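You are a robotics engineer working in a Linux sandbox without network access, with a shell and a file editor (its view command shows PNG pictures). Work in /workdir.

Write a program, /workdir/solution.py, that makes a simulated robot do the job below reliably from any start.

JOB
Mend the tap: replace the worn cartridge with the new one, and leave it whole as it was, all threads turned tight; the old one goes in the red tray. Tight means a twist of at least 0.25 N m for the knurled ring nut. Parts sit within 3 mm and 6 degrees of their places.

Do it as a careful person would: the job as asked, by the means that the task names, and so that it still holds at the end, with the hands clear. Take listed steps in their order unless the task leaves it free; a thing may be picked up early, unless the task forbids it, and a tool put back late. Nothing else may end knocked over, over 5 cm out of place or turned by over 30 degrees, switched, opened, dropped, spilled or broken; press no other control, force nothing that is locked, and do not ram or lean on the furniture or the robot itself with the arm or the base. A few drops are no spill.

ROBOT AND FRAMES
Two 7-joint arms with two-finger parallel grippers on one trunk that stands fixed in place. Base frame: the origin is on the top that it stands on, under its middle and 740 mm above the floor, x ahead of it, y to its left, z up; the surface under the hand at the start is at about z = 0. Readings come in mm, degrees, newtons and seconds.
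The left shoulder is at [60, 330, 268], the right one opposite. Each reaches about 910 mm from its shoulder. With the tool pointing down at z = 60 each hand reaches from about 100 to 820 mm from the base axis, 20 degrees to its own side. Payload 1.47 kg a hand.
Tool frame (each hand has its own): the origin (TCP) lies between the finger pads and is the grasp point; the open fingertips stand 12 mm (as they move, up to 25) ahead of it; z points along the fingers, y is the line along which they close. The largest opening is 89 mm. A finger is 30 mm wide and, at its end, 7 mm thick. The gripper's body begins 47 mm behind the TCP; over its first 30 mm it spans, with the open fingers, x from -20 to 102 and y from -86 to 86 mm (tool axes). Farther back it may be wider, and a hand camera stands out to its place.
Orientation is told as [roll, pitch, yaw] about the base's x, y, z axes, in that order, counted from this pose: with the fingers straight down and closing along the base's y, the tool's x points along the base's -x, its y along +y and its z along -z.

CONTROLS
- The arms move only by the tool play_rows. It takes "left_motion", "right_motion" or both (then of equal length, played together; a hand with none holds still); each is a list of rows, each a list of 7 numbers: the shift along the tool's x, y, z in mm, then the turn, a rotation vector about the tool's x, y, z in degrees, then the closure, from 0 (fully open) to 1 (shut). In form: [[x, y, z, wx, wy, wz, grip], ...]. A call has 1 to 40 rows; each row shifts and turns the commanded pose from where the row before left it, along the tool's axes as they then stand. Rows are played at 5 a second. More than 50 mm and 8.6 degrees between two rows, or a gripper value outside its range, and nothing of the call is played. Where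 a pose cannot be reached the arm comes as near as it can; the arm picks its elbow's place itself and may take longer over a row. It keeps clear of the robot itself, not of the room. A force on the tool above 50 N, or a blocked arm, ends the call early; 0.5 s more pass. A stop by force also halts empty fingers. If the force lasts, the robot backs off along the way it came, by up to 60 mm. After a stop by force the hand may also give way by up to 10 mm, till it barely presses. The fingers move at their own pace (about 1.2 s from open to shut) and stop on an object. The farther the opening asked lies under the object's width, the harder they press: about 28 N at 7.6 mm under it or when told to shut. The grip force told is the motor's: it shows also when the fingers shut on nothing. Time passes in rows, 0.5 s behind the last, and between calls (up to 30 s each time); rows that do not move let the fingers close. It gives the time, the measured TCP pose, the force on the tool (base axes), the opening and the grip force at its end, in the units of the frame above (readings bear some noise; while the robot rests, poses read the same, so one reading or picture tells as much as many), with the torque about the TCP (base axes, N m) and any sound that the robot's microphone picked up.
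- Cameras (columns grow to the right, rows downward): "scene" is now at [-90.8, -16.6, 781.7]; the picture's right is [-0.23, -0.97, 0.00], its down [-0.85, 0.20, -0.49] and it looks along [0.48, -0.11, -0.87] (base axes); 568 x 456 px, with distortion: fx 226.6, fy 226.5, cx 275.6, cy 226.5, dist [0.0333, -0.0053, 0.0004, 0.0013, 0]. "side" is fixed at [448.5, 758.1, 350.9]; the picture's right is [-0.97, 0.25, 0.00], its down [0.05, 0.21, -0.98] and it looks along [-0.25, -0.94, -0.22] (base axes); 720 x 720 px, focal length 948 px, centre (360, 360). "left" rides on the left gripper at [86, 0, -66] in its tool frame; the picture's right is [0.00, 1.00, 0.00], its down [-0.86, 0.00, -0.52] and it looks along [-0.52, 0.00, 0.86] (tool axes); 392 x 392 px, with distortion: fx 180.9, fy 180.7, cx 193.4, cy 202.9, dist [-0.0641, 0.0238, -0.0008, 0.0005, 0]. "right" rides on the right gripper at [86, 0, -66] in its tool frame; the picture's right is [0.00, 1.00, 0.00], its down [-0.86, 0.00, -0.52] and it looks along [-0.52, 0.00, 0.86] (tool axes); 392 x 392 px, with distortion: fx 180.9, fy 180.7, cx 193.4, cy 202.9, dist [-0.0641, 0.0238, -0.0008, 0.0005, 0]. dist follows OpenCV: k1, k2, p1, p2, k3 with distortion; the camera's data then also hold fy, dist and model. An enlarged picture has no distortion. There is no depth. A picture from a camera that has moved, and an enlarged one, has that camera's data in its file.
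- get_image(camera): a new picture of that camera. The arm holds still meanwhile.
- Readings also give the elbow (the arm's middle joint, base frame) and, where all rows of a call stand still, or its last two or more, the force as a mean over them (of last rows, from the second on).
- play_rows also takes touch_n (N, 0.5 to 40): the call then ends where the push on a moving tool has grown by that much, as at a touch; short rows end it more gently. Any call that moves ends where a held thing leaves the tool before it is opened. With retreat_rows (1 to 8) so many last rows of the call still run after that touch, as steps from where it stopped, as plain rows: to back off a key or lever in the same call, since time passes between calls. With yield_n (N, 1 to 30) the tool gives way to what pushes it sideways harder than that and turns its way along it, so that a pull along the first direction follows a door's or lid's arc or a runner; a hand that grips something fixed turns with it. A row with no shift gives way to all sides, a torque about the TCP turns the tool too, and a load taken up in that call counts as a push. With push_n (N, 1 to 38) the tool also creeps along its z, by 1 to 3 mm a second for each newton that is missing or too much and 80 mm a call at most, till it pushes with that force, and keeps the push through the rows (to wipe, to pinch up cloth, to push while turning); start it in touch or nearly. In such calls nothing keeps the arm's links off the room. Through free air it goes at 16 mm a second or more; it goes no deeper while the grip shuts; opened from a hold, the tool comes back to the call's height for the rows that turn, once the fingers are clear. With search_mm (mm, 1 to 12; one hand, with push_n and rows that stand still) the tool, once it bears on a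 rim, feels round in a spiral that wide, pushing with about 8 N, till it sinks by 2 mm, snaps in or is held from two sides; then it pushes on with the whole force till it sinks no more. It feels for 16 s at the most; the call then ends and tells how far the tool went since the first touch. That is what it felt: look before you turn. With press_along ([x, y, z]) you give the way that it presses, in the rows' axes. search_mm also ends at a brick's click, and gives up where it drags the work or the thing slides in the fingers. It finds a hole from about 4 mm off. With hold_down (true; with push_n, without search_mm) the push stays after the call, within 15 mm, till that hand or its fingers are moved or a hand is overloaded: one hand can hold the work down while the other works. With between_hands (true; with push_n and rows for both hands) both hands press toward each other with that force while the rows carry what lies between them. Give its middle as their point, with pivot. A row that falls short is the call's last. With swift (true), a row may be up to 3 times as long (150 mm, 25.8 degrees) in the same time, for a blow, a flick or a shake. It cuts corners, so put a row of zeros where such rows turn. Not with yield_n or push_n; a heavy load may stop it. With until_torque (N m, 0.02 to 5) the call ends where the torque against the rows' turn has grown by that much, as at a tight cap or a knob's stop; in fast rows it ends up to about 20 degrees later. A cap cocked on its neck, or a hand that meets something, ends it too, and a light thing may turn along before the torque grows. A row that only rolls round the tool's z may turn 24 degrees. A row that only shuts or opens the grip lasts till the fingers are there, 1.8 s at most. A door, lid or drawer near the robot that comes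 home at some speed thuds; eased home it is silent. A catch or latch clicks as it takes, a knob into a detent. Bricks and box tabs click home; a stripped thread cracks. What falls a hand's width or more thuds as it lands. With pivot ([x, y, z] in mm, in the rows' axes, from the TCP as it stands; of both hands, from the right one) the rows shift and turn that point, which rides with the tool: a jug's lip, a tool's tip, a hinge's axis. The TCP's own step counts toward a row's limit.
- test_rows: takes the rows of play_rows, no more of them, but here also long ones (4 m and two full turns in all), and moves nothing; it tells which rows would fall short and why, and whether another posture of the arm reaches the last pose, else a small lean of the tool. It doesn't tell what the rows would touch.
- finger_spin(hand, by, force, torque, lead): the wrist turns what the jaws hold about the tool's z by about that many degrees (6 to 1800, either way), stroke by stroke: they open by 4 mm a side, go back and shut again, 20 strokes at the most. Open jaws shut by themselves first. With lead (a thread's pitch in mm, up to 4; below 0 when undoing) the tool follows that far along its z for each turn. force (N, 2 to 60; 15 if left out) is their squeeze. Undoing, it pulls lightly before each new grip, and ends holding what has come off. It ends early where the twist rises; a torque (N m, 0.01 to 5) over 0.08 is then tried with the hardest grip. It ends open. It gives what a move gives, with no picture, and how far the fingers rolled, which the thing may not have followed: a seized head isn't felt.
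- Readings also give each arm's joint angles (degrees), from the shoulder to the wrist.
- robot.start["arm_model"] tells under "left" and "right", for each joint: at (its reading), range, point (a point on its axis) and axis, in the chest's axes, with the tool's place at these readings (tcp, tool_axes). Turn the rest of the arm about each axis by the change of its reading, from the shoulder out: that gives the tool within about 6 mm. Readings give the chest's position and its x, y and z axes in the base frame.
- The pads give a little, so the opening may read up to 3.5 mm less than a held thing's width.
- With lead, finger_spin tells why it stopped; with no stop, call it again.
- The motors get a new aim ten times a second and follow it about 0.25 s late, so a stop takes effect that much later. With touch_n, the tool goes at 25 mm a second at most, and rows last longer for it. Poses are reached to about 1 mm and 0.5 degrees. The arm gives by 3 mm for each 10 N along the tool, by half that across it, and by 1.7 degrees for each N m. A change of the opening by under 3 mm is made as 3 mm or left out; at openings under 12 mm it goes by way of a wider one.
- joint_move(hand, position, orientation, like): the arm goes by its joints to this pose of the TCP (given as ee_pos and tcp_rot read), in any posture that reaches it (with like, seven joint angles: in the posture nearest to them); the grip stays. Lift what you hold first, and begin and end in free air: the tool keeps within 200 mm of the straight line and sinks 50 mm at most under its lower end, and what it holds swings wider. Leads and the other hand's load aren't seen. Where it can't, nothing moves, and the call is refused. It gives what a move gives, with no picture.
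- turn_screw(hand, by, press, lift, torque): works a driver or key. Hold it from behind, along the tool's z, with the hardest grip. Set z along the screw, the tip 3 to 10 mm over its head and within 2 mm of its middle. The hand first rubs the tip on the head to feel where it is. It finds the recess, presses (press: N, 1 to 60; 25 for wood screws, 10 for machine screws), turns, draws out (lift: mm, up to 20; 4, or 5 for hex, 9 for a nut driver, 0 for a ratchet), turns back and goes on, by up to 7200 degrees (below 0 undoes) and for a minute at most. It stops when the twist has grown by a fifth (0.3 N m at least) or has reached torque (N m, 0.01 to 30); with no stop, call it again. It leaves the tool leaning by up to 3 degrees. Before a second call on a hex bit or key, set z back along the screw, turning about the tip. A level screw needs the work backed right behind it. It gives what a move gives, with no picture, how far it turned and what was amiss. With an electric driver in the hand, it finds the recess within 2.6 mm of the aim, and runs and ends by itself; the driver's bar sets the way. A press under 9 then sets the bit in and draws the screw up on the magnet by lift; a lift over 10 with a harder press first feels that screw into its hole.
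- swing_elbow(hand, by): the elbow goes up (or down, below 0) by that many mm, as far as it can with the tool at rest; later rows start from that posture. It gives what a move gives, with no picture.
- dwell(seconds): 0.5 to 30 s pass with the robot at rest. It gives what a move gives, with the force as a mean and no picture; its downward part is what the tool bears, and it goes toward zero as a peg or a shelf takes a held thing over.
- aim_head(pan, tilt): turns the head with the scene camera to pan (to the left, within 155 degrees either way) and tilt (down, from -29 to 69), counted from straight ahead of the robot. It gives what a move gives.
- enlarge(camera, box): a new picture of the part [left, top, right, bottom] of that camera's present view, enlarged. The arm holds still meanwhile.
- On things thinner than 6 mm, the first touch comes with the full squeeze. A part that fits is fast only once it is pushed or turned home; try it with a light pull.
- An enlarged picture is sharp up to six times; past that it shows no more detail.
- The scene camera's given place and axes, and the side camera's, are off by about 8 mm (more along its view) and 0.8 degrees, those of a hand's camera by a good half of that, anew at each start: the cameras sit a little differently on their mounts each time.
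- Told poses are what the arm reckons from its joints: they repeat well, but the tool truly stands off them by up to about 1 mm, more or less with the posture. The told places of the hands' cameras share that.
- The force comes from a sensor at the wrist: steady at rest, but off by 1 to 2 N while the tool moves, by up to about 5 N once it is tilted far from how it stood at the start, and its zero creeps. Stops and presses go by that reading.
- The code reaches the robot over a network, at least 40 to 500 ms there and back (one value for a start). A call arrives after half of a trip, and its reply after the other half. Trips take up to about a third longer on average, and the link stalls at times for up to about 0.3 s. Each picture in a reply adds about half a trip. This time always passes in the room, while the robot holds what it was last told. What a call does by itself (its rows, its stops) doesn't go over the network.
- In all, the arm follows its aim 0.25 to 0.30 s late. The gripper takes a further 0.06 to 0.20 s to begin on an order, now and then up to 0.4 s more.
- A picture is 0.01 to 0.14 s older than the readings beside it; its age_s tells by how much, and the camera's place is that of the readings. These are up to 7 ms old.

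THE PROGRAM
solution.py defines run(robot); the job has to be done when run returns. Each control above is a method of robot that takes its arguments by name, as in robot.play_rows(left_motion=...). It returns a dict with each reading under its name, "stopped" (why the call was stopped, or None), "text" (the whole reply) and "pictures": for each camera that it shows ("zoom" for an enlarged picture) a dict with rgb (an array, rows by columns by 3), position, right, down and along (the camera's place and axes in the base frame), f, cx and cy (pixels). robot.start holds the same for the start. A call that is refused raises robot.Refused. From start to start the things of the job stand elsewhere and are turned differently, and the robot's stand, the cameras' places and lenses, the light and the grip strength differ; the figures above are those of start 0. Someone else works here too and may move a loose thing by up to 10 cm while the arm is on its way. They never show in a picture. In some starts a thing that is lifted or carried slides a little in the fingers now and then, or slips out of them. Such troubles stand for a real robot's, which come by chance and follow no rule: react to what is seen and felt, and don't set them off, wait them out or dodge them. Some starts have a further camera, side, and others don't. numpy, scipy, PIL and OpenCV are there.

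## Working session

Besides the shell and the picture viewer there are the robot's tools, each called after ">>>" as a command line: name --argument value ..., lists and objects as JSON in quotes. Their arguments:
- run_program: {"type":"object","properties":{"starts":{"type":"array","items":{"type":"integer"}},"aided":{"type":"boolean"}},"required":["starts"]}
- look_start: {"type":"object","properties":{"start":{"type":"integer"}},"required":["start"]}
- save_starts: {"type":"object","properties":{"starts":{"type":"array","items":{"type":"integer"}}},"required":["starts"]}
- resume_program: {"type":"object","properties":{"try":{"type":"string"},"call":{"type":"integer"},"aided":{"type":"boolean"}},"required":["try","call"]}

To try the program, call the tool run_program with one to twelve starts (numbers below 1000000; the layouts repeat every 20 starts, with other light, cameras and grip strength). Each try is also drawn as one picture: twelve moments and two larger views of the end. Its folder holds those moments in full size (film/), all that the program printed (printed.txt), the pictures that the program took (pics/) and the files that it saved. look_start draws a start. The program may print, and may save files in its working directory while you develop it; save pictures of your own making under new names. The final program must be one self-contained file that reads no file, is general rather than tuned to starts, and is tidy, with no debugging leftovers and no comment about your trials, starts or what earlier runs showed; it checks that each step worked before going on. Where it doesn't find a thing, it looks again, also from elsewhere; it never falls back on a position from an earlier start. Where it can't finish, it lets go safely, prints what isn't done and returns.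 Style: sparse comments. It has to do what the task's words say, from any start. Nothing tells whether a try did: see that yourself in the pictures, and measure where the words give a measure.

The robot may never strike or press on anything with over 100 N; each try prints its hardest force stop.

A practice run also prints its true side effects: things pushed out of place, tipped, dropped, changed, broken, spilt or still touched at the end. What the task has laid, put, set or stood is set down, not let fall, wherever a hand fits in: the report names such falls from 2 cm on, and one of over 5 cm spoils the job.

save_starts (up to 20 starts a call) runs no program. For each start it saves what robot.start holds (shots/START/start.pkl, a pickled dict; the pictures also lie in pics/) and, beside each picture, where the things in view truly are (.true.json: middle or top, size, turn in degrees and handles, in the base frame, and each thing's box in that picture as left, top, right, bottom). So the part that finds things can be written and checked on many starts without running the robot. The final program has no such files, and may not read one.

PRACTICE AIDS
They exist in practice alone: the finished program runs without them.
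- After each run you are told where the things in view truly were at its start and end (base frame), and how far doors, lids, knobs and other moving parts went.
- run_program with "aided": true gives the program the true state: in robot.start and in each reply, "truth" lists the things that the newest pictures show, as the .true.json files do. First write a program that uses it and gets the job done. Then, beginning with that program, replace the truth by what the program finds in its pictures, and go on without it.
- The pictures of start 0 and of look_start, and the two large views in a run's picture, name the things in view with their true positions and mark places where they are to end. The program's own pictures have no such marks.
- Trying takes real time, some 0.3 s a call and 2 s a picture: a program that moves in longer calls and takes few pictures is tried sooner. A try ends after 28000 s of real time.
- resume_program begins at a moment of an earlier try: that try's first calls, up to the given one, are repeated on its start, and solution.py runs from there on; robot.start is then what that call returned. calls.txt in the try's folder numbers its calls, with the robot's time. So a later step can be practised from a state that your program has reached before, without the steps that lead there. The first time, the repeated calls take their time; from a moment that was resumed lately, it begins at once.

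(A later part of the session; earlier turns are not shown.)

```bash
cd /workdir; cat src/2_vision.py
```

```text
# Vision

class View:
    """A picture whose camera is corrected by a mounting error: a shift and a turn in its own axes."""

    def __init__(self, picture, error, green):
        self.picture, self.green = picture, green
        axes = np.array([picture["right"], picture["down"], picture["along"]], float).T
        self.camera = Pose(picture["position"], axes) @ Pose(error[:3], turned(*error[:2:-1]))
        self.eye, self.axes = self.camera.origin, self.camera.axes
        self.fields = {}

    def project(self, points):
        local = (np.asarray(points) - self.eye) @ self.axes
        depth = np.maximum(local[..., 2], 1)
        x, y = np.clip(local[..., 0] / depth, -2, 2), np.clip(local[..., 1] / depth, -2, 2)
        if "dist" in self.picture:
            k1, k2, p1, p2, k3 = self.picture["dist"]
            r2 = x * x + y * y
            gain = 1 + r2 * (k1 + r2 * (k2 + r2 * k3))
            x, y = (x * gain + 2 * p1 * x * y + p2 * (r2 + 2 * x * x),
                    y * gain + 2 * p2 * x * y + p1 * (r2 + 2 * y * y))
        f = self.picture["f"]
        return np.stack([f * x + self.picture["cx"], self.picture.get("fy", f) * y + self.picture["cy"]], -1)

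    def scale(self, point):
        return self.picture["f"] / ((point - self.eye) @ self.axes[:, 2])

    def sample(self, image, points):
        """Values of an image under a two-dimensional array of points; zero outside the picture."""
        return cv2.remap(np.float32(image), np.float32(self.project(points)), None, cv2.INTER_LINEAR)

    def logs(self, blur):
        return np.log(cv2.GaussianBlur(np.float32(self.picture["rgb"]), (0, 0), blur) + 8)

    def tint(self):
        logs = self.logs(0.8)
        return np.dstack([logs[..., 0] - logs[..., 1], logs[..., 2] - logs[..., 1]]) - self.green

    def table_tint(self):
        """The tint of the table, which is the least red of the large surfaces."""
        tints = self.tint()[:220].reshape(-1, 2)
        rough = np.median(tints[tints[:, 0] < np.percentile(tints[:, 0], 20)], 0)
        return np.median(tints[span(tints - rough) < 0.1], 0)

    def colour(self, name):
        red, blue = np.moveaxis(self.tint(), -1, 0)
        return {"table": np.hypot(red - 0.02, blue - 0.01) < 0.09,
                "paper": np.hypot(red - 0.16, blue - 0.13) < 0.09,
                "wood": (abs(red - 0.34) < 0.13) & (abs(blue + 0.21) < 0.18),
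                "red": (red > 0.45) & (blue > -0.15),
                "blue": blue - red > 0.35,
                "brass": (blue < -0.45) & (red > 0.1)}[name]

    def edges(self, blur):
        """Edge direction as a unit vector at twice its angle, so that light and dark sides agree."""
        if blur not in self.fields:
            logs = self.logs(1.4)
            gx, gy = cv2.Sobel(logs, -1, 1, 0) / 8, cv2.Sobel(logs, -1, 0, 1) / 8
            xx, yy, xy = (gx * gx).sum(2), (gy * gy).sum(2), (gx * gy).sum(2)
            field = np.dstack([yy - xx, -2 * xy]) / (xx + yy + 0.03 ** 2)[..., None]
            self.fields[blur] = cv2.GaussianBlur(field, (0, 0), blur)
        return self.fields[blur]

    def bare(self, colour):
        """Where a surface of this colour shows with nothing on it, not even chrome that mirrors it."""
        return ndimage.binary_erosion(self.colour(colour) & (span(self.edges(0.8)) < 0.4), iterations=4)

    def agreement(self, outline, pose, shifts, blur):
        """How well the picture's edges follow an outline at a pose, for each of the shifts."""
        points = pose(outline[0])
        along = self.project(points + 0.1 * outline[1] @ pose.axes.T) - self.project(points)
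        angle = 2 * np.arctan2(along[:, 1], along[:, 0])
        found = self.sample(self.edges(blur), points + shifts[:, None])
        return (found[..., 0] @ np.cos(angle) + found[..., 1] @ np.sin(angle)) / len(points)


def fits(views, shape, guesses, reach, frees):
    """Poses near the guesses that fit the views best, each with a score from 0 to 1.

    Each entry of frees names what is refined: shifts along x, y, z and turns a, b, c about them.
    """
    def outlines(pose):
        return [shape.outline(pose.inverse()(view.eye)) for view in views]

    def scores(lines, pose, shifts, blur):
        return np.mean([view.agreement(line, pose, shifts, blur) for view, line in zip(views, lines)], 0)

    def varied(pose, free, values):
        change = np.zeros(6)
        change[["xyzabc".index(name) for name in free]] = values
        turn = Rotation.from_rotvec(np.radians(2 * change[3:])).as_matrix()
        return Pose(pose.origin + change[:3], turn @ pose.axes)

    def refine(pose, free):
        for blur, size in ((coarse, step), (0.8, 0.5)):
            lines = outlines(pose)
            simplex = size * np.vstack([np.zeros(len(free)), np.eye(len(free))])
            best = minimize(lambda x: -scores(lines, varied(pose, free, x), np.zeros((1, 3)), blur)[0], simplex[0],
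                            method="Nelder-Mead", bounds=[(-10, 10)] * len(free),
                            options=dict(initial_simplex=simplex, xatol=0.05, fatol=1e-3))
            pose = varied(pose, free, best.x)
        return pose, -best.fun

    step, coarse = (1.5, 2.5) if max(reach) <= 12 else (2, 2.5) if len(views) > 1 else (2.5, 5)
    shifts = lattice(*(around(r, step) for r in reach))
    rough = []
    for guess in guesses:
        values = scores(outlines(guess), guess, shifts, coarse)
        rough.append((Pose(guess.origin + shifts[values.argmax()], guess.axes), values.max()))
    rough.sort(key=lambda item: -item[1])
    tilts = [round(pose.tilt) for pose, _ in rough]
    return [refine(pose, free) for rank, (pose, _) in enumerate(rough) for free in frees
            if rank < 4 or tilts[:rank].count(tilts[rank]) < 2]


def best_of(scored):
    return max(scored, key=lambda item: item[1])


def fit(views, shape, guesses, reach, free):
    return best_of(fits(views, shape, guesses, reach, [free]))


def find_lug(view, pose):
    """The cartridge's pose turned so that x points at its red lug, or None if no lug shows."""
    lug = lattice((15.5, 16.7, 17.8), np.linspace(-2.2, 2.2, 7), (32, 35, 38, 40))
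    points = np.array([pose(lug @ turned(angle).T) for angle in range(360)])
    red = view.sample(np.clip(view.tint()[..., 0] / 0.5, 0, 1) * ~view.colour("brass"), points).mean(1)
    contrast = red - np.maximum(np.roll(red, 25), np.roll(red, -25))
    peak = int(ndimage.gaussian_filter1d(contrast, 2, mode="wrap").argmax())
    return Pose(pose.origin, pose.axes @ turned(peak)) if contrast[peak] > 0.35 else None


class Plan:
    """Colours of several views laid on a level plane, except where a sheet stands in the way."""

    STEP = 4
    XS, YS = np.arange(-100, 860, STEP), np.arange(-700, 700, STEP)

    def __init__(self, views, height, sheet=None):
        self.views, self.sheet = views, sheet
        self.points = lattice(self.XS, self.YS, [height]).reshape(len(self.XS), len(self.YS), 3)

    def visible(self, view):
        if not self.sheet:
            return True
        eye, points = self.sheet.back(view.eye), self.sheet.back(self.points)
        share = np.clip(eye[0] / (eye[0] - points[..., :1] + 1e-9), 0, 1)
        return self.sheet.gap(self.sheet.pose(eye + share * (points - eye))) > 1

    def layer(self, colour):
        return np.max([view.sample(view.colour(colour), self.points) * self.visible(view) for view in self.views], 0)

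    def match(self, patches, headings, region, least):
        """The pose at which patches (colour, weight, x0, x1, half width) collect most, or None if too little."""
        offsets = around(260, self.STEP)
        window = lattice(offsets, offsets, [0]).reshape(len(offsets), len(offsets), 3)
        layers = {colour: self.layer(colour) for colour, *_ in patches}
        allowed, best = region.gap(self.points) <= 0, (None, least)
        for heading in headings:
            x, y = window @ unit(heading), window @ unit(heading + 90)
            total = 0
            for colour, weight, x0, x1, half in patches:
                kernel = np.float32((x > x0) & (x < x1) & (abs(y) < half))
                total = total + cv2.filter2D(layers[colour], -1, kernel * weight / kernel.sum())
            total = np.where(allowed, total, -1)
            if total.max() > best[1]:
                near = ndimage.label(total > total.max() - 0.01)[0]
                place = self.points[near == near.flat[total.argmax()]].mean(0) * FLAT
                best = Pose(place, turned(heading)), total.max()
        return best[0]
```

```bash
cd /workdir; cat src/3_arm.py src/4_bench.py
```

```text
# Arms. A stance is a hand's place with its yaw, pitch and roll; the yaw counts whole turns of the wrist.
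# A hand's frame is its tool frame turned upright, so that its camera stands out along -x.

TOOL = np.diag([-1.0, 1.0, -1.0])
SHOULDER = np.array([60.0, 330.0, 0.0])
EYE, WRIST = np.array([-86.0, 0.0, 66.0]), 250 * UP
REACH = 690
WIDEST = 88.8
FINGERTIPS = 25
SLACK = 13
POSTURE = [40, -25, 0, 120, 0, 85, 0]


def stance(point, yaw, pitch=0.0, roll=0.0):
    return np.array([*point, yaw, pitch, roll])


def frame(place):
    return Pose(place[:3], turned(*place[3:]))


def raised(place, by):
    return place + stance(by * UP, 0)


def backed(place, by):
    return stance(frame(place)(by * UP), *place[3:])


def carried(place, old, new):
    """A stance moved along with a thing that went from an old pose to a new one."""
    change = new @ old.inverse()
    return stance(change(place[:3]), place[3] + change.heading, place[4])


def yaws(first=0.0, step=15):
    return first + np.arange(-360, 450, step)


def hand_boxes(opening):
    """Corners of boxes round a hand's body, camera, wrist and fingers, in the hand's frame."""
    boxes = [((-20, -45, 47), (20, 45, 77)), ((-38, -50, 77), (38, 50, 200)), ((-104, -20, 47), (-70, 20, 100)),
             ((-50, -50, 200), (50, 50, 300))]
    for out, low, high in ((12, -24, 2), (24, 2, 42), (42, 42, 77)):
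        boxes += [((-15, y, low), (15, y + out, high)) for y in (opening / 2, -opening / 2 - out)]
    return boxes


@functools.lru_cache
def hull(opening):
    """Points on those boxes."""
    return np.vstack([lattice(*(np.linspace(a, b, 2 + int(b - a > 25) + int(b - a > 80)) for a, b in zip(*box)))
                      for box in hand_boxes(opening)])


class Arm:
    def __init__(self, robot, side):
        self.robot, self.side, self.reply = robot, side, robot.start
        self.sign = 1 if side == "left" else -1
        self.shoulder = SHOULDER * [1, self.sign, 1]
        self.opening, self.sounds = min(self.width, WIDEST), ""
        self.error, self.green, self.lens = np.zeros(6), None, None
        self.held = self.hold = None
        self.aim = stance(self.position, self.easy_yaw(self.position) + self.sign * self.read("joint angles")[6])
        self.aim = self.measured

    def easy_yaw(self, point):
        """The yaw at which the wrist stands in the middle of its range."""
        return 180 * self.sign + bearing(point[:3] - self.shoulder)

    def read(self, name):
        return np.array(self.reply[f"{self.side}_{name}"], float)

    @property
    def position(self):
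        return self.read("ee_pos")

    @property
    def force(self):
        return self.read("contact_force")

    @property
    def width(self):
        return float(self.read("gripper_width"))

    @property
    def measured(self):
        roll, pitch, yaw = self.read("tcp_rot")
        return np.array([*self.position, self.aim[3] + wrap(yaw - self.aim[3]), pitch, roll])

    @property
    def hand(self):
        return frame(self.measured)

    def solids(self):
        forearm = np.linspace(self.hand(WRIST), self.read("elbow"), 5)
        return ([Solid(self.hand, *box) for box in hand_boxes(self.width)]
                + [Solid.post(Pose(point - 45 * UP), 45, 90) for point in forearm])

    def call(self, control, **arguments):
        reply = getattr(self.robot, control)(**arguments)
        self.reply = {**self.reply, **reply}
        self.sounds += reply["text"].partition("heard:")[2].split("\n")[0]
        return reply

    def rows(self, start, goal, step, turn):
        change = goal - start
        count = math.ceil(max(np.linalg.norm(change[:3]) / step, np.abs(change[3:]).sum() / turn, 1))
        frames = [frame(place) for place in np.linspace(start, goal, count + 1)]
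        moves = [before.inverse() @ after for before, after in zip(frames, frames[1:])]
        return [[*TOOL @ move.origin, *TOOL @ Rotation.from_matrix(move.axes).as_rotvec(degrees=True),
                 1 - self.opening / WIDEST] for move in moves]

    def can_follow(self, places):
        legs = zip([self.aim, *places], places)
        rows = [row for start, goal in legs for row in self.rows(start, goal, 120, 45)]
        return "fall short" not in self.robot.test_rows(**{f"{self.side}_motion": rows})["text"]

    def move(self, goal, step=35, turn=8, hold=0, **guard):
        """Go straight to a stance. True if the guard, a touch or a twist, ended the move."""
        rows = self.rows(self.aim, goal, step, turn) + self.rows(goal, goal, step, turn) * hold
        for first in range(0, len(rows), 40):
            reply = self.call("play_rows", **{f"{self.side}_motion": rows[first:first + 40]}, **guard)
            self.aim = self.aim + (goal - self.aim) * min(1, 40 / (len(rows) - first))
            if reply["stopped"]:
                self.aim = self.measured
                if guard and "asked" in reply["stopped"]:
                    return True
                if "left the tool" in reply["stopped"] and self.opening > 0:
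                    return self.move(goal, step, turn, hold, **guard)
                raise Mishap(reply["stopped"])
        return False

    def reach(self, goal, within=0.5, **pace):
        """Go to a stance in free air, and correct by the readings."""
        self.move(goal, hold=1, **pace)
        for _ in range(2):
            if np.abs(self.measured - goal).max() < within:
                return
            self.aim = self.measured
            self.move(goal, hold=1, **pace)
        if np.abs(self.measured - goal).max() > within + 2:
            self.aim = self.measured
            raise Mishap("the arm fell short")

    def rest(self, rows=1):
        self.move(self.aim, hold=rows - 1)

    def jaws(self, opening):
        self.opening = min(opening, WIDEST)
        self.rest(3)

    def bear(self, height, limit, zero):
        """Push or pull toward a height in small steps, giving way sideways, up to a force or a sound."""
        way, heard = np.sign(height - self.position[2]), self.sounds
        for _ in range(45):
            force = self.force - zero
            if way * (height - self.position[2]) < 0.3 or abs(force[2]) > limit or self.sounds != heard:
                return
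            self.move(self.aim + stance(0.1 * force * FLAT + 2 * way * UP, 0), hold=2)

    def relax(self):
        self.move(self.measured, hold=1)

    def raise_elbow(self):
        """Bring the elbow back over the line from shoulder to wrist when it has drifted sideways."""
        if abs((self.read("elbow") - self.shoulder) @ unit(self.easy_yaw(self.hand(WRIST)) + 90)) > 70:
            self.call("swing_elbow", hand=self.side, by=150)

    @property
    def twisted(self):
        """Whether the shoulder or the wrist has turned over, as it may in a hand-over."""
        joints = self.read("joint angles")
        return max(abs(joints[2]), abs(joints[4])) > 100 or joints[5] < 0

    def untwist(self, point):
        self.aim = stance(point, self.easy_yaw(point))
        try:
            self.call("joint_move", hand=self.side, position=list(point), orientation=[0, 0, wrap(self.aim[3])], like=POSTURE)
        finally:
            self.aim = self.measured

    def view(self, picture):
        return View(picture, self.error, self.green)

    def look(self):
        picture = self.call("get_image", camera=self.side)["pictures"][self.side]
        self.lens = picture, self.hand
        if self.green is None:
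            self.green = View(picture, self.error, 0).table_tint()
        return self.view(picture)

    def zoom(self, centre, half):
        """An enlarged view of so many mm round a point."""
        picture, hand = self.lens
        view, point = self.view(picture), hand(self.hand.inverse()(centre))
        size = min(picture["rgb"].shape[:2])
        half = int(np.clip(half * view.scale(point), 20, size // 2))
        x, y = (int(np.clip(value, half, size - half)) for value in view.project(point))
        reply = self.call("enlarge", camera=self.side, box=[x - half, y - half, x + half, y + half])
        return self.view(reply["pictures"]["zoom"])


# The bench

CEILING = 330  # keeps the wrist under the wall shelf
CRUISE = 100
OUTLOOKS = ((300, 100, 20), (230, -20, 0), (260, -60, 200), (330, 220, 200), (420, -20, 110), (400, 250, 60))
BOARD = (("wood", 2, -56, 56, 71), ("wood", -1.5, -90, 90, 105))
TRAY = (("red", 2, -66, 66, 51), ("red", -1.7, -86, 86, 71))
LEAFLET = (("paper", 1, 0, 30, 210), ("table", 1, -30, -4, 240), ("table", -3, 0, 30, 210), ("table", 2, 0, 30, 250))
BLUE_BODY = (("blue", 1, -12, 12, 12),)
BOARD_TOP, TRAY_FLOOR = 15, 4
BACK_WALL, SIDE_WALL = 450, 685  # room behind the tap and to its right
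BASE = Pose((0, 0, 0))
ROBOT = (Solid.post(Pose(SHOULDER), 66, 340), Solid.post(Pose(SHOULDER * [1, -1, 1]), 66, 340),
         Solid.post(BASE, 54, 45), Solid(BASE, (-80, -28, 40), (80, 28, 110)), Solid(BASE, (-95, -25, 0), (15, 25, 800)))


class Part:
    """seat: height of its foot on the tap. grip: height of the TCP over its foot. width: what the jaws then read.

    facing: for a part that must point along the spout, its best heading in the hand.
    tips: the opening with which the fingertips press on its top.
    likeness: the score from which a fit is sure to be this part.
    """

    def __init__(self, name, shape, seat, grip, width, facing=None, tips=4):
        self.name, self.shape, self.seat, self.grip, self.width = name, shape, seat, grip, width
        self.facing, self.tips, self.opening, self.pose = facing, tips, width + 19, None
        self.likeness = {CARTRIDGE: 0.34, LEVER: 0.52, DOME: 0.5, NUT: 0.58}[shape]


class Bench:
    """What is known of the work place, and how the left hand gets about in it and looks at it."""

    def __init__(self, robot):
        self.arm = self.left = Arm(robot, "left")
        self.right = Arm(robot, "right")
        self.troubles = (Mishap, GiveUp, robot.Refused)
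        self.lever = Part("lever", LEVER, 144, 23, 41.6, facing=0, tips=12)
        self.dome = Part("dome", DOME, 105, 26, 51.3, tips=23)
        self.nut = Part("ring nut", NUT, 108, 24, 44.4)
        self.worn = Part("worn cartridge", CARTRIDGE, 82, 67, 21.7)
        self.new = Part("new cartridge", CARTRIDGE, 82, 67, 21.7, facing=165)
        self.parts = (self.lever, self.dome, self.nut, self.worn, self.new)
        self.tap = self.tray = self.leaflet = None
        self.snags = []  # where the fingertips met something unknown

    @property
    def other(self):
        return self.right if self.arm is self.left else self.left

    def seat(self, part):
        return self.tap @ Pose(part.seat * UP)

    def on_tap(self, point):
        return span(point[:3] - self.tap.origin) < 8

    def in_tray(self, points):
        return (np.abs(self.tray.inverse()(points))[..., :2] < (62, 47)).all(-1)

    def floor(self, points):
        """Height of the surface under points: the board, the tray or the table."""
        on_board = (np.abs(self.tap.inverse()(points))[..., :2] < (56, 71)).all(-1)
        return BOARD_TOP * on_board + TRAY_FLOOR * self.in_tray(points)

    def solids(self, part=None, tap=True):
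        """All known things but the part; without tap, not the tap and what is on it either."""
        solids = [*ROBOT] + ([self.leaflet] if self.leaflet else [])
        if self.tap:
            solids += [Solid(self.tap, (-2000, -2000, 0), (-BACK_WALL, 2000, 2000)),
                       Solid(self.tap, (-2000, SIDE_WALL, 0), (2000, 2000, 2000))]
        if self.tray:
            solids += [Solid(self.tray @ Pose((0, 0, 0), turned(side)), (x - 6, -y - 5, 0), (x + 6, y + 5, 25))
                       for side, x, y in ((0, 64, 50), (90, 49, 65), (180, 64, 50), (270, 49, 65))]
        if self.tap and tap:
            solids += [Solid(self.tap, (-56, -71, 0), (56, 71, 10)), Solid(self.tap, (-12, -86, 0), (12, 86, 10)),
                       Solid.post(self.tap, 26, 117), Solid(self.tap, (0, -12, 40), (124, 12, 82))]
        for other in self.parts:
            if other.pose and other not in (part, self.left.held, self.right.held) and (tap or not self.on_tap(other.pose.origin)):
                solids += other.shape.solids(other.pose)
        return solids

    def room(self, points, part=None, tap=True):
        """The least gap between known things and each row of points."""
        return np.min([solid.gap(points).min(-1) for solid in self.solids(part, tap)], 0)

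    def opening(self, place, part):
        """How wide the jaws must stand at a stance to clear the part."""
        if self.arm.held:
            return min(round(self.arm.width + SLACK), WIDEST)
        x, y, z = (frame(place).inverse() @ (part.pose or BASE))(part.shape.skin).T
        between = (abs(x) < 20) & (z > -FINGERTIPS - 3)
        return min(round(2 * abs(y[between]).max() + SLACK), WIDEST) if between.any() else self.arm.opening

    def hand_room(self, place, part):
        hand, solids = frame(place), self.solids(part, not self.on_tap(place)) + self.snags
        opening, corners = self.opening(place, part), np.vstack([solid.corners() for solid in solids])
        gaps = [Solid(hand, *box).gap(corners).min() for box in hand_boxes(opening)]
        return min(*gaps, *(solid.gap(hand(hull(opening))).min() for solid in solids))

    def ways(self, goal):
        """Level ways to over a stance, past all known things, best first. The hand turns as it goes, or at a stop."""
        arm, start = self.arm, self.arm.aim
        body = hull(round(max(arm.opening, arm.width)))
        if arm.held:
            body = np.vstack([body, arm.hold(arm.held.shape.skin)])
        solids = self.solids() + [solid for solid in self.other.solids() if solid.gap(frame(start)(body)).min() > 10]
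        stops = [start[:3] + share * (goal - start)[:3] for share in (0, 1, 0.7, 0.4)]
        courses = [[start, goal]] + [[start, np.r_[stop, start[3:]], np.r_[stop, goal[3:]], goal] for stop in stops]
        for lowest in sorted({start[2], goal[2]}, reverse=True):
            ways = []
            for course in courses:
                path = np.vstack([np.linspace(a, b, 2 + int(span(b - a) / 35 + np.abs(b - a)[3:].sum() / 20))
                                  for a, b in zip(course, course[1:])])
                swept = np.vstack([frame(raised(place, -place[2]))(body) for place in path])
                for height in np.linspace(lowest, max(lowest, CEILING), 16):
                    high = height + swept[:, 2].min() > (CRUISE if span(goal - start) > 25 else 20)
                    if high and all(solid.gap(swept + height * UP).min() > 10 for solid in solids):
                        ways.append([raised(place, height - place[2]) for place in course])
                        break
                if ways and ways[-1][0][2] < lowest + 40:
                    yield ways.pop()
            yield from sorted(ways, key=lambda way: way[0][2] // 40)

    def travel(self, goal, onward=()):
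        """Go up, across and down to a stance. False if there is no way that the arm can follow."""
        arm = self.arm
        for way in self.ways(goal):
            if arm.can_follow([*way, goal, *onward]):
                for place in way:
                    if np.abs(place - arm.aim).max() > 1:
                        arm.move(place, step=self.pace)
                arm.raise_elbow()
                arm.reach(goal, within=1.5, step=self.pace)
                return True
        return False

    @property
    def pace(self):
        return 15 if self.arm.held or self.arm is self.right else 35

    def strain(self, place):
        return abs(place[3] - self.arm.easy_yaw(place))

    def in_reach(self, place):
        wrist = frame(place)(WRIST) - self.arm.shoulder
        return self.strain(place) < 165 and span(wrist) < REACH and abs(bearing(wrist)) < 105

    def approach(self, options, lift, part):
        """Travel to so far short of the best of some (stance, cost) options that has room and is in reach."""
        ranked = []
        for goal, cost in options:
            room, strain = self.in_reach(goal) and self.hand_room(goal, part), self.strain(goal)
            if room > 3:
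                ranked.append((cost + 3 * max(0, 25 - room) + 0.05 * strain + max(0, strain - 130), goal))
        for _, goal in sorted(ranked, key=lambda item: item[0])[:25]:
            if not self.arm.held:
                self.arm.opening = self.opening(goal, part)
            if self.travel(backed(goal, lift), [goal]):
                return goal
        raise NoRoom("the hand has no room")

    def sight(self, part, guess, reach, free="xy", view=None):
        """The part's pose near a guess as the camera sees it now, or None."""
        view = view or self.arm.zoom(part.shape.middle(guess), 45 + reach[0] / 2)
        turns, free = (around(max(8, reach[0]), 8), free + "c") if part is self.lever else ((0,), free)
        pose, score = fit([view], part.shape, [Pose(guess.origin, turned(t) @ guess.axes) for t in turns], reach, free)
        return pose if score > 0.3 else None

    def sweep(self):
        """Wide views of the bench, one more each time."""
        views = []
        for x, y, yaw in OUTLOOKS:
            if self.travel(stance((x, y, CEILING), yaw)):
                views.append(self.arm.look())
                yield views

    def stow(self, arm):
        """Put an empty hand out of the other one's way."""
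        active, self.arm = self.arm, arm
        side = np.clip(self.tap.origin[1] - SIDE_WALL + 180, -420, -260)
        home = stance((290, 400, CEILING), 180) if arm is self.left else stance((470, side, CEILING), -40)
        try:
            if not self.travel(home):
                raise NoRoom(f"the {arm.side} hand cannot make way")
        finally:
            self.arm = active

    def use(self, arm):
        if arm is not self.arm:
            self.stow(self.arm)
            self.arm = arm

    def survey(self):
        """Find the tap, the leaflet, the tray and the new cartridge."""
        self.right.opening = 0
        self.right.move(raised(self.right.aim, CEILING - self.right.aim[2]))
        if self.right.aim[1] > -60:
            self.right.move(stance((470, -60, CEILING), -15))
        self.right.move(stance((470, -260, CEILING), -40))
        self.left.move(raised(self.left.aim, CEILING - self.left.aim[2]))
        for views in self.sweep():
            if len(views) >= 3 and self.lay_out(views):
                break
        if not (self.tap and self.tray):
            raise GiveUp("the tap or the tray was not found")
        self.calibrate()
        self.stow(self.right)
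        self.lay_out([self.arm.view(view.picture) for view in views], tap=self.tap)
        for part in (self.lever, self.dome, self.nut, self.worn):
            part.pose = self.seat(part)

    def lay_out(self, views, tap=None):
        plan = Plan(views, 0)
        foot = plan.match(LEAFLET, range(-45, 46, 3), Solid(BASE, (200, -250, -1), (700, 550, 50)), 1.5)
        if foot:
            self.leaflet = Solid(foot @ Pose((-10, 0, 0), turned(pitch=27)), (0, -225, -100), (200, 225, 305))
        region = Solid(BASE, (-40, -400, -1), (570, 500, 50))
        self.tap = tap or Plan(views, BOARD_TOP, self.leaflet).match(BOARD, range(150, 211, 6), region, 0.6)
        self.tray = Plan(views, 14, self.leaflet).match(TRAY, range(0, 180, 10), region, 0.6) or self.tray
        self.new.pose = Plan(views, 22, self.leaflet).match(BLUE_BODY, [0], region, 0.3) or self.new.pose
        return self.leaflet and self.tap and self.tray and self.new.pose

    def calibrate(self):
        """Find the tap's axis and the camera's mounting error from the lever, seen from all round."""
        def misfit(values):
            seat = Pose((*values[6:8], self.lever.seat), turned(values[8]))
            misses = [values[:3] / 5, values[3:6] / 0.6]
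            for picture, seen in sightings:
                camera = View(picture, values[:6], 0).camera
                pose = camera @ seen
                miss = (pose(top) - seat(top)) @ camera.axes
                ray = seen(top) / np.linalg.norm(seen(top))
                misses += [np.cross(miss, ray) / 0.3, [miss @ ray / 2, wrap(pose.heading - seat.heading) / 0.8]]
            return np.concatenate(misses)

        top, sightings, easy = self.lever.shape.height * UP, [], self.arm.easy_yaw(self.tap.origin)
        values = np.r_[self.arm.error, self.tap.origin[:2], self.tap.heading]
        for height, turn in ((285, 110), (210, 110), (210, 40), (210, -40), (210, -110), (285, -110), (250, 0)):
            self.lever.pose = self.seat(self.lever)
            if not self.travel(stance(self.tap(height * UP), easy + turn)):
                continue
            reach = (6, 6, 6) if sightings else (35, 35, 10)
            view = self.arm.zoom(self.lever.pose(top / 2), 45 + reach[0])
            pose = self.sight(self.lever, self.lever.pose, reach, "xyz", view)
            if pose:
                sightings.append((view.picture, view.camera.inverse() @ pose))
                values = least_squares(misfit, values, loss="soft_l1").x
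                self.arm.error, self.tap = values[:6], Pose((*values[6:8], 0), turned(values[8]))
        if len(sightings) < 4:
            raise GiveUp("the tap's lever was not seen well enough")
```

```bash
cd /workdir; cat src/5_search.py; sed -n 1,260p src/6_job.py
```

```text
# Finding a part that has fallen or has been moved

FLOORS = {"table": 0, "wood": BOARD_TOP, "red": TRAY_FLOOR}


class Finder(Bench):

    def overlook(self, point, part, not_from=None):
        """Go to where the camera has a clear view of a place on the bench."""
        options = []
        for height, aside, yaw in itertools.product((200, 290), (0, -200, 200), range(0, 360, 30)):
            place = point * FLAT + height * UP + aside * unit(yaw + 90)
            goal = stance(place, self.arm.easy_yaw(place) + wrap(yaw - self.arm.easy_yaw(place)))
            eye = frame(goal)(EYE)
            room = self.room(np.linspace(eye, point * FLAT + 45 * UP, 30), part)
            alike = not_from is not None and span(eye - not_from) < 110
            awkward = max(0, abs(span(place - self.arm.shoulder) - 385) - 215)
            options.append((goal, 0.1 * height + 0.2 * abs(aside) + 4 * max(0, 30 - room) + 80 * alike + awkward))
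        return self.approach(options, 0, part)

    def resting(self, shape, point):
        """The poses in which a part can lie near a point."""
        floors = set(self.floor(point + 30 * unit(np.arange(0, 360, 45))))
        if shape.handle:
            ways = [(-25 * unit(heading), turned(heading, 7 if roll % 180 else 0, roll))
                    for heading in range(0, 360, 10) for roll in (0, 60, 90, 120, 180, 240, 270, 300)]
        else:
            tilts = (55, 70, 87, 110) if shape is CARTRIDGE else (25, 90, 155)
            lying = [turned(heading, tilt) for heading in range(0, 360, 10) for tilt in tilts]
            ways = [(0, axes) for axes in (turned(), turned(0, 180), *lying)]
        return [shape.laid(point * FLAT + shift + floor * UP, axes) for floor in floors for shift, axes in ways]

    def credit(self, views, part, pose):
        """From 0 to 1: whether the part can lie so, has its own colour and has bare floor round it."""
        skin, middle = pose(part.shape.skin), part.shape.middle(pose)
        body = pose(lattice(around(10, 5), around(10, 5), range(4, 40, 4)))[None]
        blue = np.mean([view.sample(view.colour("blue"), body) for view in views]) > 0.15
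        rests = -5 < (skin[:, 2] - self.floor(skin)).min() < 12
        free = self.room(skin, part) > -8 and self.room(middle[None], part) > 0
        if not (rests and free) or (part.shape is CARTRIDGE and blue != (part is self.new)):
            return 0
        colour = min(FLOORS, key=lambda name: abs(FLOORS[name] - skin[:, 2].min()))
        points = middle * FLAT + lattice(around(110, 5), around(110, 5), [FLOORS[colour]])
        gaps = np.min([solid.gap(points + 15 * UP) for solid in part.shape.solids(pose)], 0)
        ring = points[abs(gaps - 16) < 8][None]
        return 1 - np.mean([view.sample(~view.colour(colour), ring) for view in views]) / 2

    def identify(self, point, part):
        """The part's best pose near a point, judged from two sides, and its score."""
        views = [self.arm.zoom(point + 15 * UP, 85)]
        self.overlook(point, part, not_from=views[0].eye)
        views.append(self.arm.zoom(point + 15 * UP, 85))
        found = fits(views, part.shape, self.resting(part.shape, point), (36, 36, 0), ("xyc", "xyzabc"))
        return best_of((pose, (score - leaning) * self.credit(views, part, pose))
                       for (pose, score), leaning in zip(found, itertools.cycle((0, 0.06))))

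    def left_on_tap(self, part):
        """Whether the part sits on or over its seat."""
        seat = self.seat(part)
        self.approach([(stance(self.tap(230 * UP), yaw), 0) for yaw in yaws()], 0, part)
        guesses = [seat @ Pose(9 * UP, turned(turn)) for turn in (range(0, 360, 15) if part is self.lever else [0])]
        view = self.arm.zoom(part.shape.middle(guesses[0]), 70)
        pose, score = fit([view], part.shape, guesses, (0, 0, 21), "zc" if part is self.lever else "z")
        if score > 0.35 and pose.origin[2] > part.seat - 3:
            part.pose = pose
        return part.pose is not None

    def search(self, part):
        """Look for a part wherever the bench has not yet been seen bare, nearest to its last place first."""
        hint, part.pose = part.shape.middle(part.pose or self.tap), None
        if span(hint - self.tap.origin) < 70 and self.left_on_tap(part):
            return
        cells = Plan([], 0).points
        floor = self.floor(cells)
        cells = cells + floor[..., None] * UP
        unclear = (cells[..., 0] > 40) & (span(cells - hint) < 450)
        unclear &= self.room((cells * FLAT + 12 * UP)[..., None, :], part) > 0
        point, best = hint, (None, 0.8 * part.likeness)
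        for _ in range(45):
            with contextlib.suppress(NoRoom):
                self.overlook(point, part)
                view = self.arm.look()
                for colour, height in FLOORS.items():
                    seen = (view.sample(view.bare(colour), cells) > 0.5) & (span(cells - view.eye) < 450)
                    unclear &= ~seen | (floor != height)
                near = ndimage.binary_opening(unclear, np.ones((5, 5))) & (span(cells - point) < 40)
                if near.sum() > 25:
                    point = cells[near].mean(0)
                    best = best_of([best, self.identify(point, part)])
            unclear &= span(cells - point) > 25
            solid, wide = (ndimage.uniform_filter(np.float32(unclear), size) for size in (8, 30))
            cost = np.where(solid > 0.8, span(cells - hint) + 400 * wide, np.inf)
            if best[1] > part.likeness or np.isinf(cost.min()):
                break
            point = cells.reshape(-1, 3)[cost.argmin()]
        part.pose = best[0]
        if not part.pose and not self.left_on_tap(part):
            raise GiveUp(f"the {part.name} was not found")


# The job

LEAD, THREAD, STROKE, TIGHT = 1.5, 4, 160, 0.38
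MEETING = np.array([290.0, 10.0, 330.0])


class Job(Finder):

    def grips(self, part):
        """Stances that take a standing part from above, each with a cost."""
        centre, options = part.pose(part.grip * UP), []
        if part is self.lever:
            return [(stance(centre, yaw), abs(wrap(yaw - part.pose.heading)) / 6) for yaw in yaws(part.pose.heading, 180)]
        for yaw in yaws(part.pose.heading):
            goal, facing = stance(centre, yaw), (part.pose.heading - yaw) % 360
            strain = abs(wrap(self.tap.heading - facing - self.arm.easy_yaw(self.tap.origin)))
            sightline = np.linspace(frame(goal)(EYE + 60 * UP), centre, 30)
            hidden = not self.on_tap(centre) and self.room(sightline, part) < 10
            askew = abs(facing - part.facing) if part is self.new else 0
            options.append((goal, 100 * (strain > 155) + 40 * hidden + 0.3 * askew))
        return options

    def awkward_grips(self, part):
        """Stances that take a part which has fallen over or stands in a tight place, each with a cost."""
        pose, half, along = part.pose, part.shape.height / 2, bearing(part.pose.axes[:, 2])
        standing, lying = pose.tilt < 45, 45 <= pose.tilt < 135
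        if part is self.lever:
            spots = [(62, 0, 23), (75, 0, 23), (45, 0, 23), (0, 0, part.grip if standing else half)]
            choices = [(spot, yaws(pose.heading, 180)) for spot in spots]
        elif lying:
            heights = (15, 30, 66) if part.shape is CARTRIDGE else (half,)
            choices = [(height * UP, yaws(along, 180)) for height in heights] + [(half * UP, yaws(along + 90, 180))]
        else:
            choices = [((part.grip if standing else half) * UP, yaws())]
        options = []
        for rank, (spot, turns) in enumerate(choices):
            point = pose(spot) + 8 * (not standing) * UP
            point[2] = max(point[2], self.floor(point) + FINGERTIPS + 2)
            for yaw, pitch in itertools.product(turns, (0, 22, -22)):
                goal = stance(point + 0.15 * abs(pitch) * UP, yaw, pitch)
                stuck = len(choices) > 1 and not standing and not self.meetings(part, frame(goal).inverse() @ pose)
                options.append((goal, 10 * rank + abs(pitch) + 100 * stuck))
        return options

    def placing(self, foot, yaw):
        """The stance that brings the held part down on a point, lying or standing as it was taken."""
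        axis = self.arm.hold.axes[:, 0 if self.arm.held is self.lever else 2]
        pitch = (45 - math.degrees(math.atan2(axis[0], axis[2]))) % 90 - 45
        pose, shape = frame(stance((0, 0, 0), yaw, pitch)) @ self.arm.hold, self.arm.held.shape
        return stance(foot - shape.middle(pose) * FLAT - pose(shape.skin)[:, 2].min() * UP, yaw, pitch)

    def grasp(self, part, grips):
        arm = self.arm
        for _ in range(3):
            expected = part.pose
            goal = self.approach(grips(part), 60, part)
            if self.on_tap(expected.origin):
                break
            self.confirm(part, 20)
            goal = carried(goal, expected, part.pose)
            if span(part.pose.origin - expected.origin) < 6:
                break
        arm.reach(backed(goal, 60))
        if arm.move(goal, step=15, touch_n=6):
            tips = arm.hand([(0, side * (arm.opening / 2 + 6), 5 - FINGERTIPS) for side in (-1, 1)])
            self.snags += [Solid.post(Pose(tip * FLAT), 8, tip[2]) for tip in tips if not self.on_tap(goal)]
            raise Mishap("the hand met something")
        arm.reach(goal)
        zero = arm.force
        arm.jaws(0)
        arm.held, arm.hold = part, arm.hand.inverse() @ part.pose
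        return zero

    def confirm(self, part, reach):
        """Look whether a standing part is where it should be. One view does not tell that of a fallen one."""
        if part.pose.tilt > 5:
            return
        pose = self.sight(part, part.pose, (reach, reach, 0))
        if not pose:
            raise Mishap("it is not where it was")
        if self.arm is self.left:
            part.pose = pose

    def check_width(self, part):
        if abs(self.arm.width - part.width) > 3:
            raise Mishap("it is not held as it should be")

    def inspect(self, part):
        """Measure where the part sits in the hand."""
        self.check_width(part)
        hand = self.arm.hand
        guess = hand @ self.arm.hold
        view = self.arm.zoom(guess(0.55 * part.shape.height * UP), 48)
        pose = self.sight(part, guess, (4.5, 4.5, 7.5), "xyz", view)
        if pose and abs(pose.origin[2] - guess.origin[2]) < 2.5:
            pose = self.sight(part, guess, (4.5, 4.5, 0), "xy", view)
        if not pose:
            raise Mishap("it does not sit right in the hand")
        self.arm.hold = hand.inverse() @ pose
        if part is self.new and abs(wrap(self.arm.hold.heading - 180)) < 45:
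            self.arm.hold = hand.inverse() @ (find_lug(view, pose) or pose)

    def clear_of_tap(self, part):
        """How far the part is lifted from its seat to be free of the tap."""
        return (117 if part.shape is CARTRIDGE else 160) + 14 - part.seat

    def find_lug(self, part):
        for height in (170, 300, 240):
            options = [(stance(part.pose.origin - turned(yaw) @ EYE * FLAT + height * UP, yaw), 0) for yaw in yaws()]
            self.approach(options, 0, part)
            self.confirm(part, 25)
            pose = find_lug(self.arm.zoom(part.pose(40 * UP), 30), part.pose)
            if pose:
                part.pose = pose
                return
        raise Mishap("its lug was not seen")

    def take(self, part):
        arm, on_tap = self.arm, self.on_tap(part.pose.origin)
        if part is self.new and not on_tap:
            self.find_lug(part)
        zero = self.grasp(part, self.grips)
        self.check_width(part)
        if on_tap and part is self.nut:
            self.unscrew()
        elif on_tap:
            arm.bear(arm.position[2] + 8, 40, zero)
        height = part.seat + self.clear_of_tap(part) if on_tap else 40
        taken = arm.aim
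        try:
            arm.move(raised(taken, height - arm.hold.origin[2] - taken[2]), step=7)
            self.inspect(part)
        except Mishap:
            if not on_tap and arm.width > 3:
                arm.move(taken, step=4, touch_n=3)
            raise

    def regrip(self, foot, yaw):
        """Let the ring nut go, turn the hand and grip again. Returns the force on the empty hand."""
        arm, goal = self.arm, stance(self.tap((foot + self.nut.grip) * UP), yaw)
        arm.jaws(self.nut.width + 12)
        arm.reach(goal, turn=23)
        zero = arm.force
        arm.jaws(0)
        self.check_width(self.nut)
        arm.hold = Pose(-self.nut.grip * UP)
        return zero

    def unscrew(self):
        arm, easy, foot = self.arm, self.arm.easy_yaw(self.tap.origin), self.nut.pose.origin[2]
        for _ in range(14):
            zero = self.regrip(foot, easy - STROKE / 2)
            foot = min(foot + LEAD * STROKE / 360, self.nut.seat + 6)
            arm.move(self.placing(self.tap(foot * UP), easy + STROKE / 2))
            height = arm.position[2]
            arm.move(raised(arm.aim, 2.5), hold=2)
            if arm.position[2] - height > 1.5 and (arm.force - zero)[2] > -2.2:
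                return
            arm.move(raised(arm.aim, -2.5))
        raise Mishap("it does not come off its thread")

    def tighten(self):
        arm, easy, foot = self.arm, self.arm.easy_yaw(self.tap.origin), self.arm.position[2] + self.arm.hold.origin[2]
        for stroke in range(12):
            if stroke:
                self.regrip(foot, easy + STROKE / 2)
            foot = max(foot - LEAD * STROKE / 360, self.nut.seat)
            arm.move(raised(arm.aim, -1.5))
            if arm.move(self.placing(self.tap((foot - 1.5) * UP), easy - STROKE / 2), turn=6, until_torque=0.25):
                if self.snug():
                    return
        raise Mishap("it does not get tight")

    def snug(self):
        """Turn on a degree at a time until the mean twist is enough."""
        twists = []
        for _ in range(20):
            self.arm.move(self.arm.aim + stance((0, 0, 0), -1), hold=1)
            twists.append(self.arm.read("ft_torque")[2])
            self.arm.rest()
            twists.append(self.arm.read("ft_torque")[2])
            if len(twists) >= 6 and np.mean(twists[-6:]) > TIGHT:
                return True
        return False

    def release(self, part):
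        arm = self.arm
        part.pose = arm.hand @ arm.hold
        arm.jaws(arm.width + SLACK if arm.width > 3 else part.opening)
        arm.held, arm.aim = None, arm.measured

    def set_down(self, part, goal):
        arm = self.arm
        arm.reach(raised(goal, 30), within=1, step=self.pace)
        if not arm.move(raised(goal, -8), step=2.5, touch_n=3) or arm.width < 3:
            raise Mishap("it did not touch down")
        self.release(part)
        middle = part.shape.middle(part.pose)
        part.pose = part.shape.laid(middle * FLAT + self.floor(middle) * UP, part.pose.axes)
        arm.move(backed(arm.aim, 60), step=20)

    def spots(self, part):
        """Free places on the table within easy reach, nearest to the tap first."""
        points = lattice(range(140, 600, 25), range(-250, 400, 25), [0])
        points = points[(span(points) > 190) & (span(points - self.left.shoulder) > 240)
                        & (span(points - self.right.shoulder) > 260)]
        for arm in (self.left, self.arm):
            points = points[span(points - arm.shoulder) < 640]
        points = points[self.room(points[:, None] + np.outer(range(10, 90, 20), UP), part) > 55]
        return points[np.argsort(span(points - self.tap.origin))]

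    def parking_cost(self, part, goal):
        """Low near the tap, with room round the part, and turned so that it is easy to take again."""
        pose, easy = frame(goal) @ self.arm.hold, self.left.easy_yaw(goal)
        cost = 0.2 * span(goal[:3] - self.tap.origin) + 3 * max(0, 40 - self.room(pose(part.shape.skin), part))
        if 45 < pose.tilt < 135 and part is not self.lever:
            return cost + 0.2 * abs(wrap(bearing(pose.axes[:, 2]) - easy))
        return cost + (0 if part.facing is None else 0.2 * abs(wrap(pose.heading - part.facing - easy)))

    def park(self, part):
        arm, spots = self.arm, self.spots(part)
        for _ in range(5):
            goals = [self.placing(spot, yaw) for spot in spots[:60] for yaw in arm.easy_yaw(spot) + around(150, 30)]
            goal = self.approach([(goal, self.parking_cost(part, goal)) for goal in goals], 90, part)
            ground = Pose(goal[:3] * FLAT, turned(goal[3]))(lattice(around(25, 5), around(45, 5), [0]))
            view = arm.look()
            rays = np.linspace(view.eye, ground, 60)
            ground = ground[np.min([solid.gap(rays) for solid in part.shape.solids(arm.hand @ arm.hold)], (0, 1)) > 3]
            bare = view.colour("table") | (span(view.edges(2.5)) < 0.2)
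            if view.sample(bare, ground[None]).mean() > 0.85:
                self.set_down(part, goal)
                return self.confirm(part, 10)
            spots = spots[span(spots - goal[:3]) > 60]
        raise NoRoom("there is no free place for it")

    def find_tray(self):
        region = Solid.post(self.tray @ Pose(-UP), 150, 50)
        plans = (Plan(views, 14, self.leaflet) for views in itertools.chain([[self.arm.look()]], self.sweep()))
        tray = next(filter(None, (plan.match(TRAY, range(0, 180, 10), region, 0.6) for plan in plans)), None)
        if not tray:
            raise GiveUp("the tray is gone")
        moved, self.tray = span(tray.origin - self.tray.origin), tray
        return moved

    def scrap(self, part):
        for _ in range(3):
            options = []
            for offset in lattice((-30, 0, 30), (-18, 0, 18), [TRAY_FLOOR]):
                spot = self.tray(offset)
                cost = span(offset) + max(0, 230 - span(spot * [1, -1, 1] - SHOULDER))
                options += [(self.placing(spot, yaw), cost) for yaw in self.arm.easy_yaw(spot) + around(150, 30)]
            goal = self.approach(options, 110, part)
            if self.find_tray() < 10:
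                self.set_down(part, goal)
                return self.confirm(part, 10)
        raise Mishap("the tray does not stay put")

    def mount(self, part):
```

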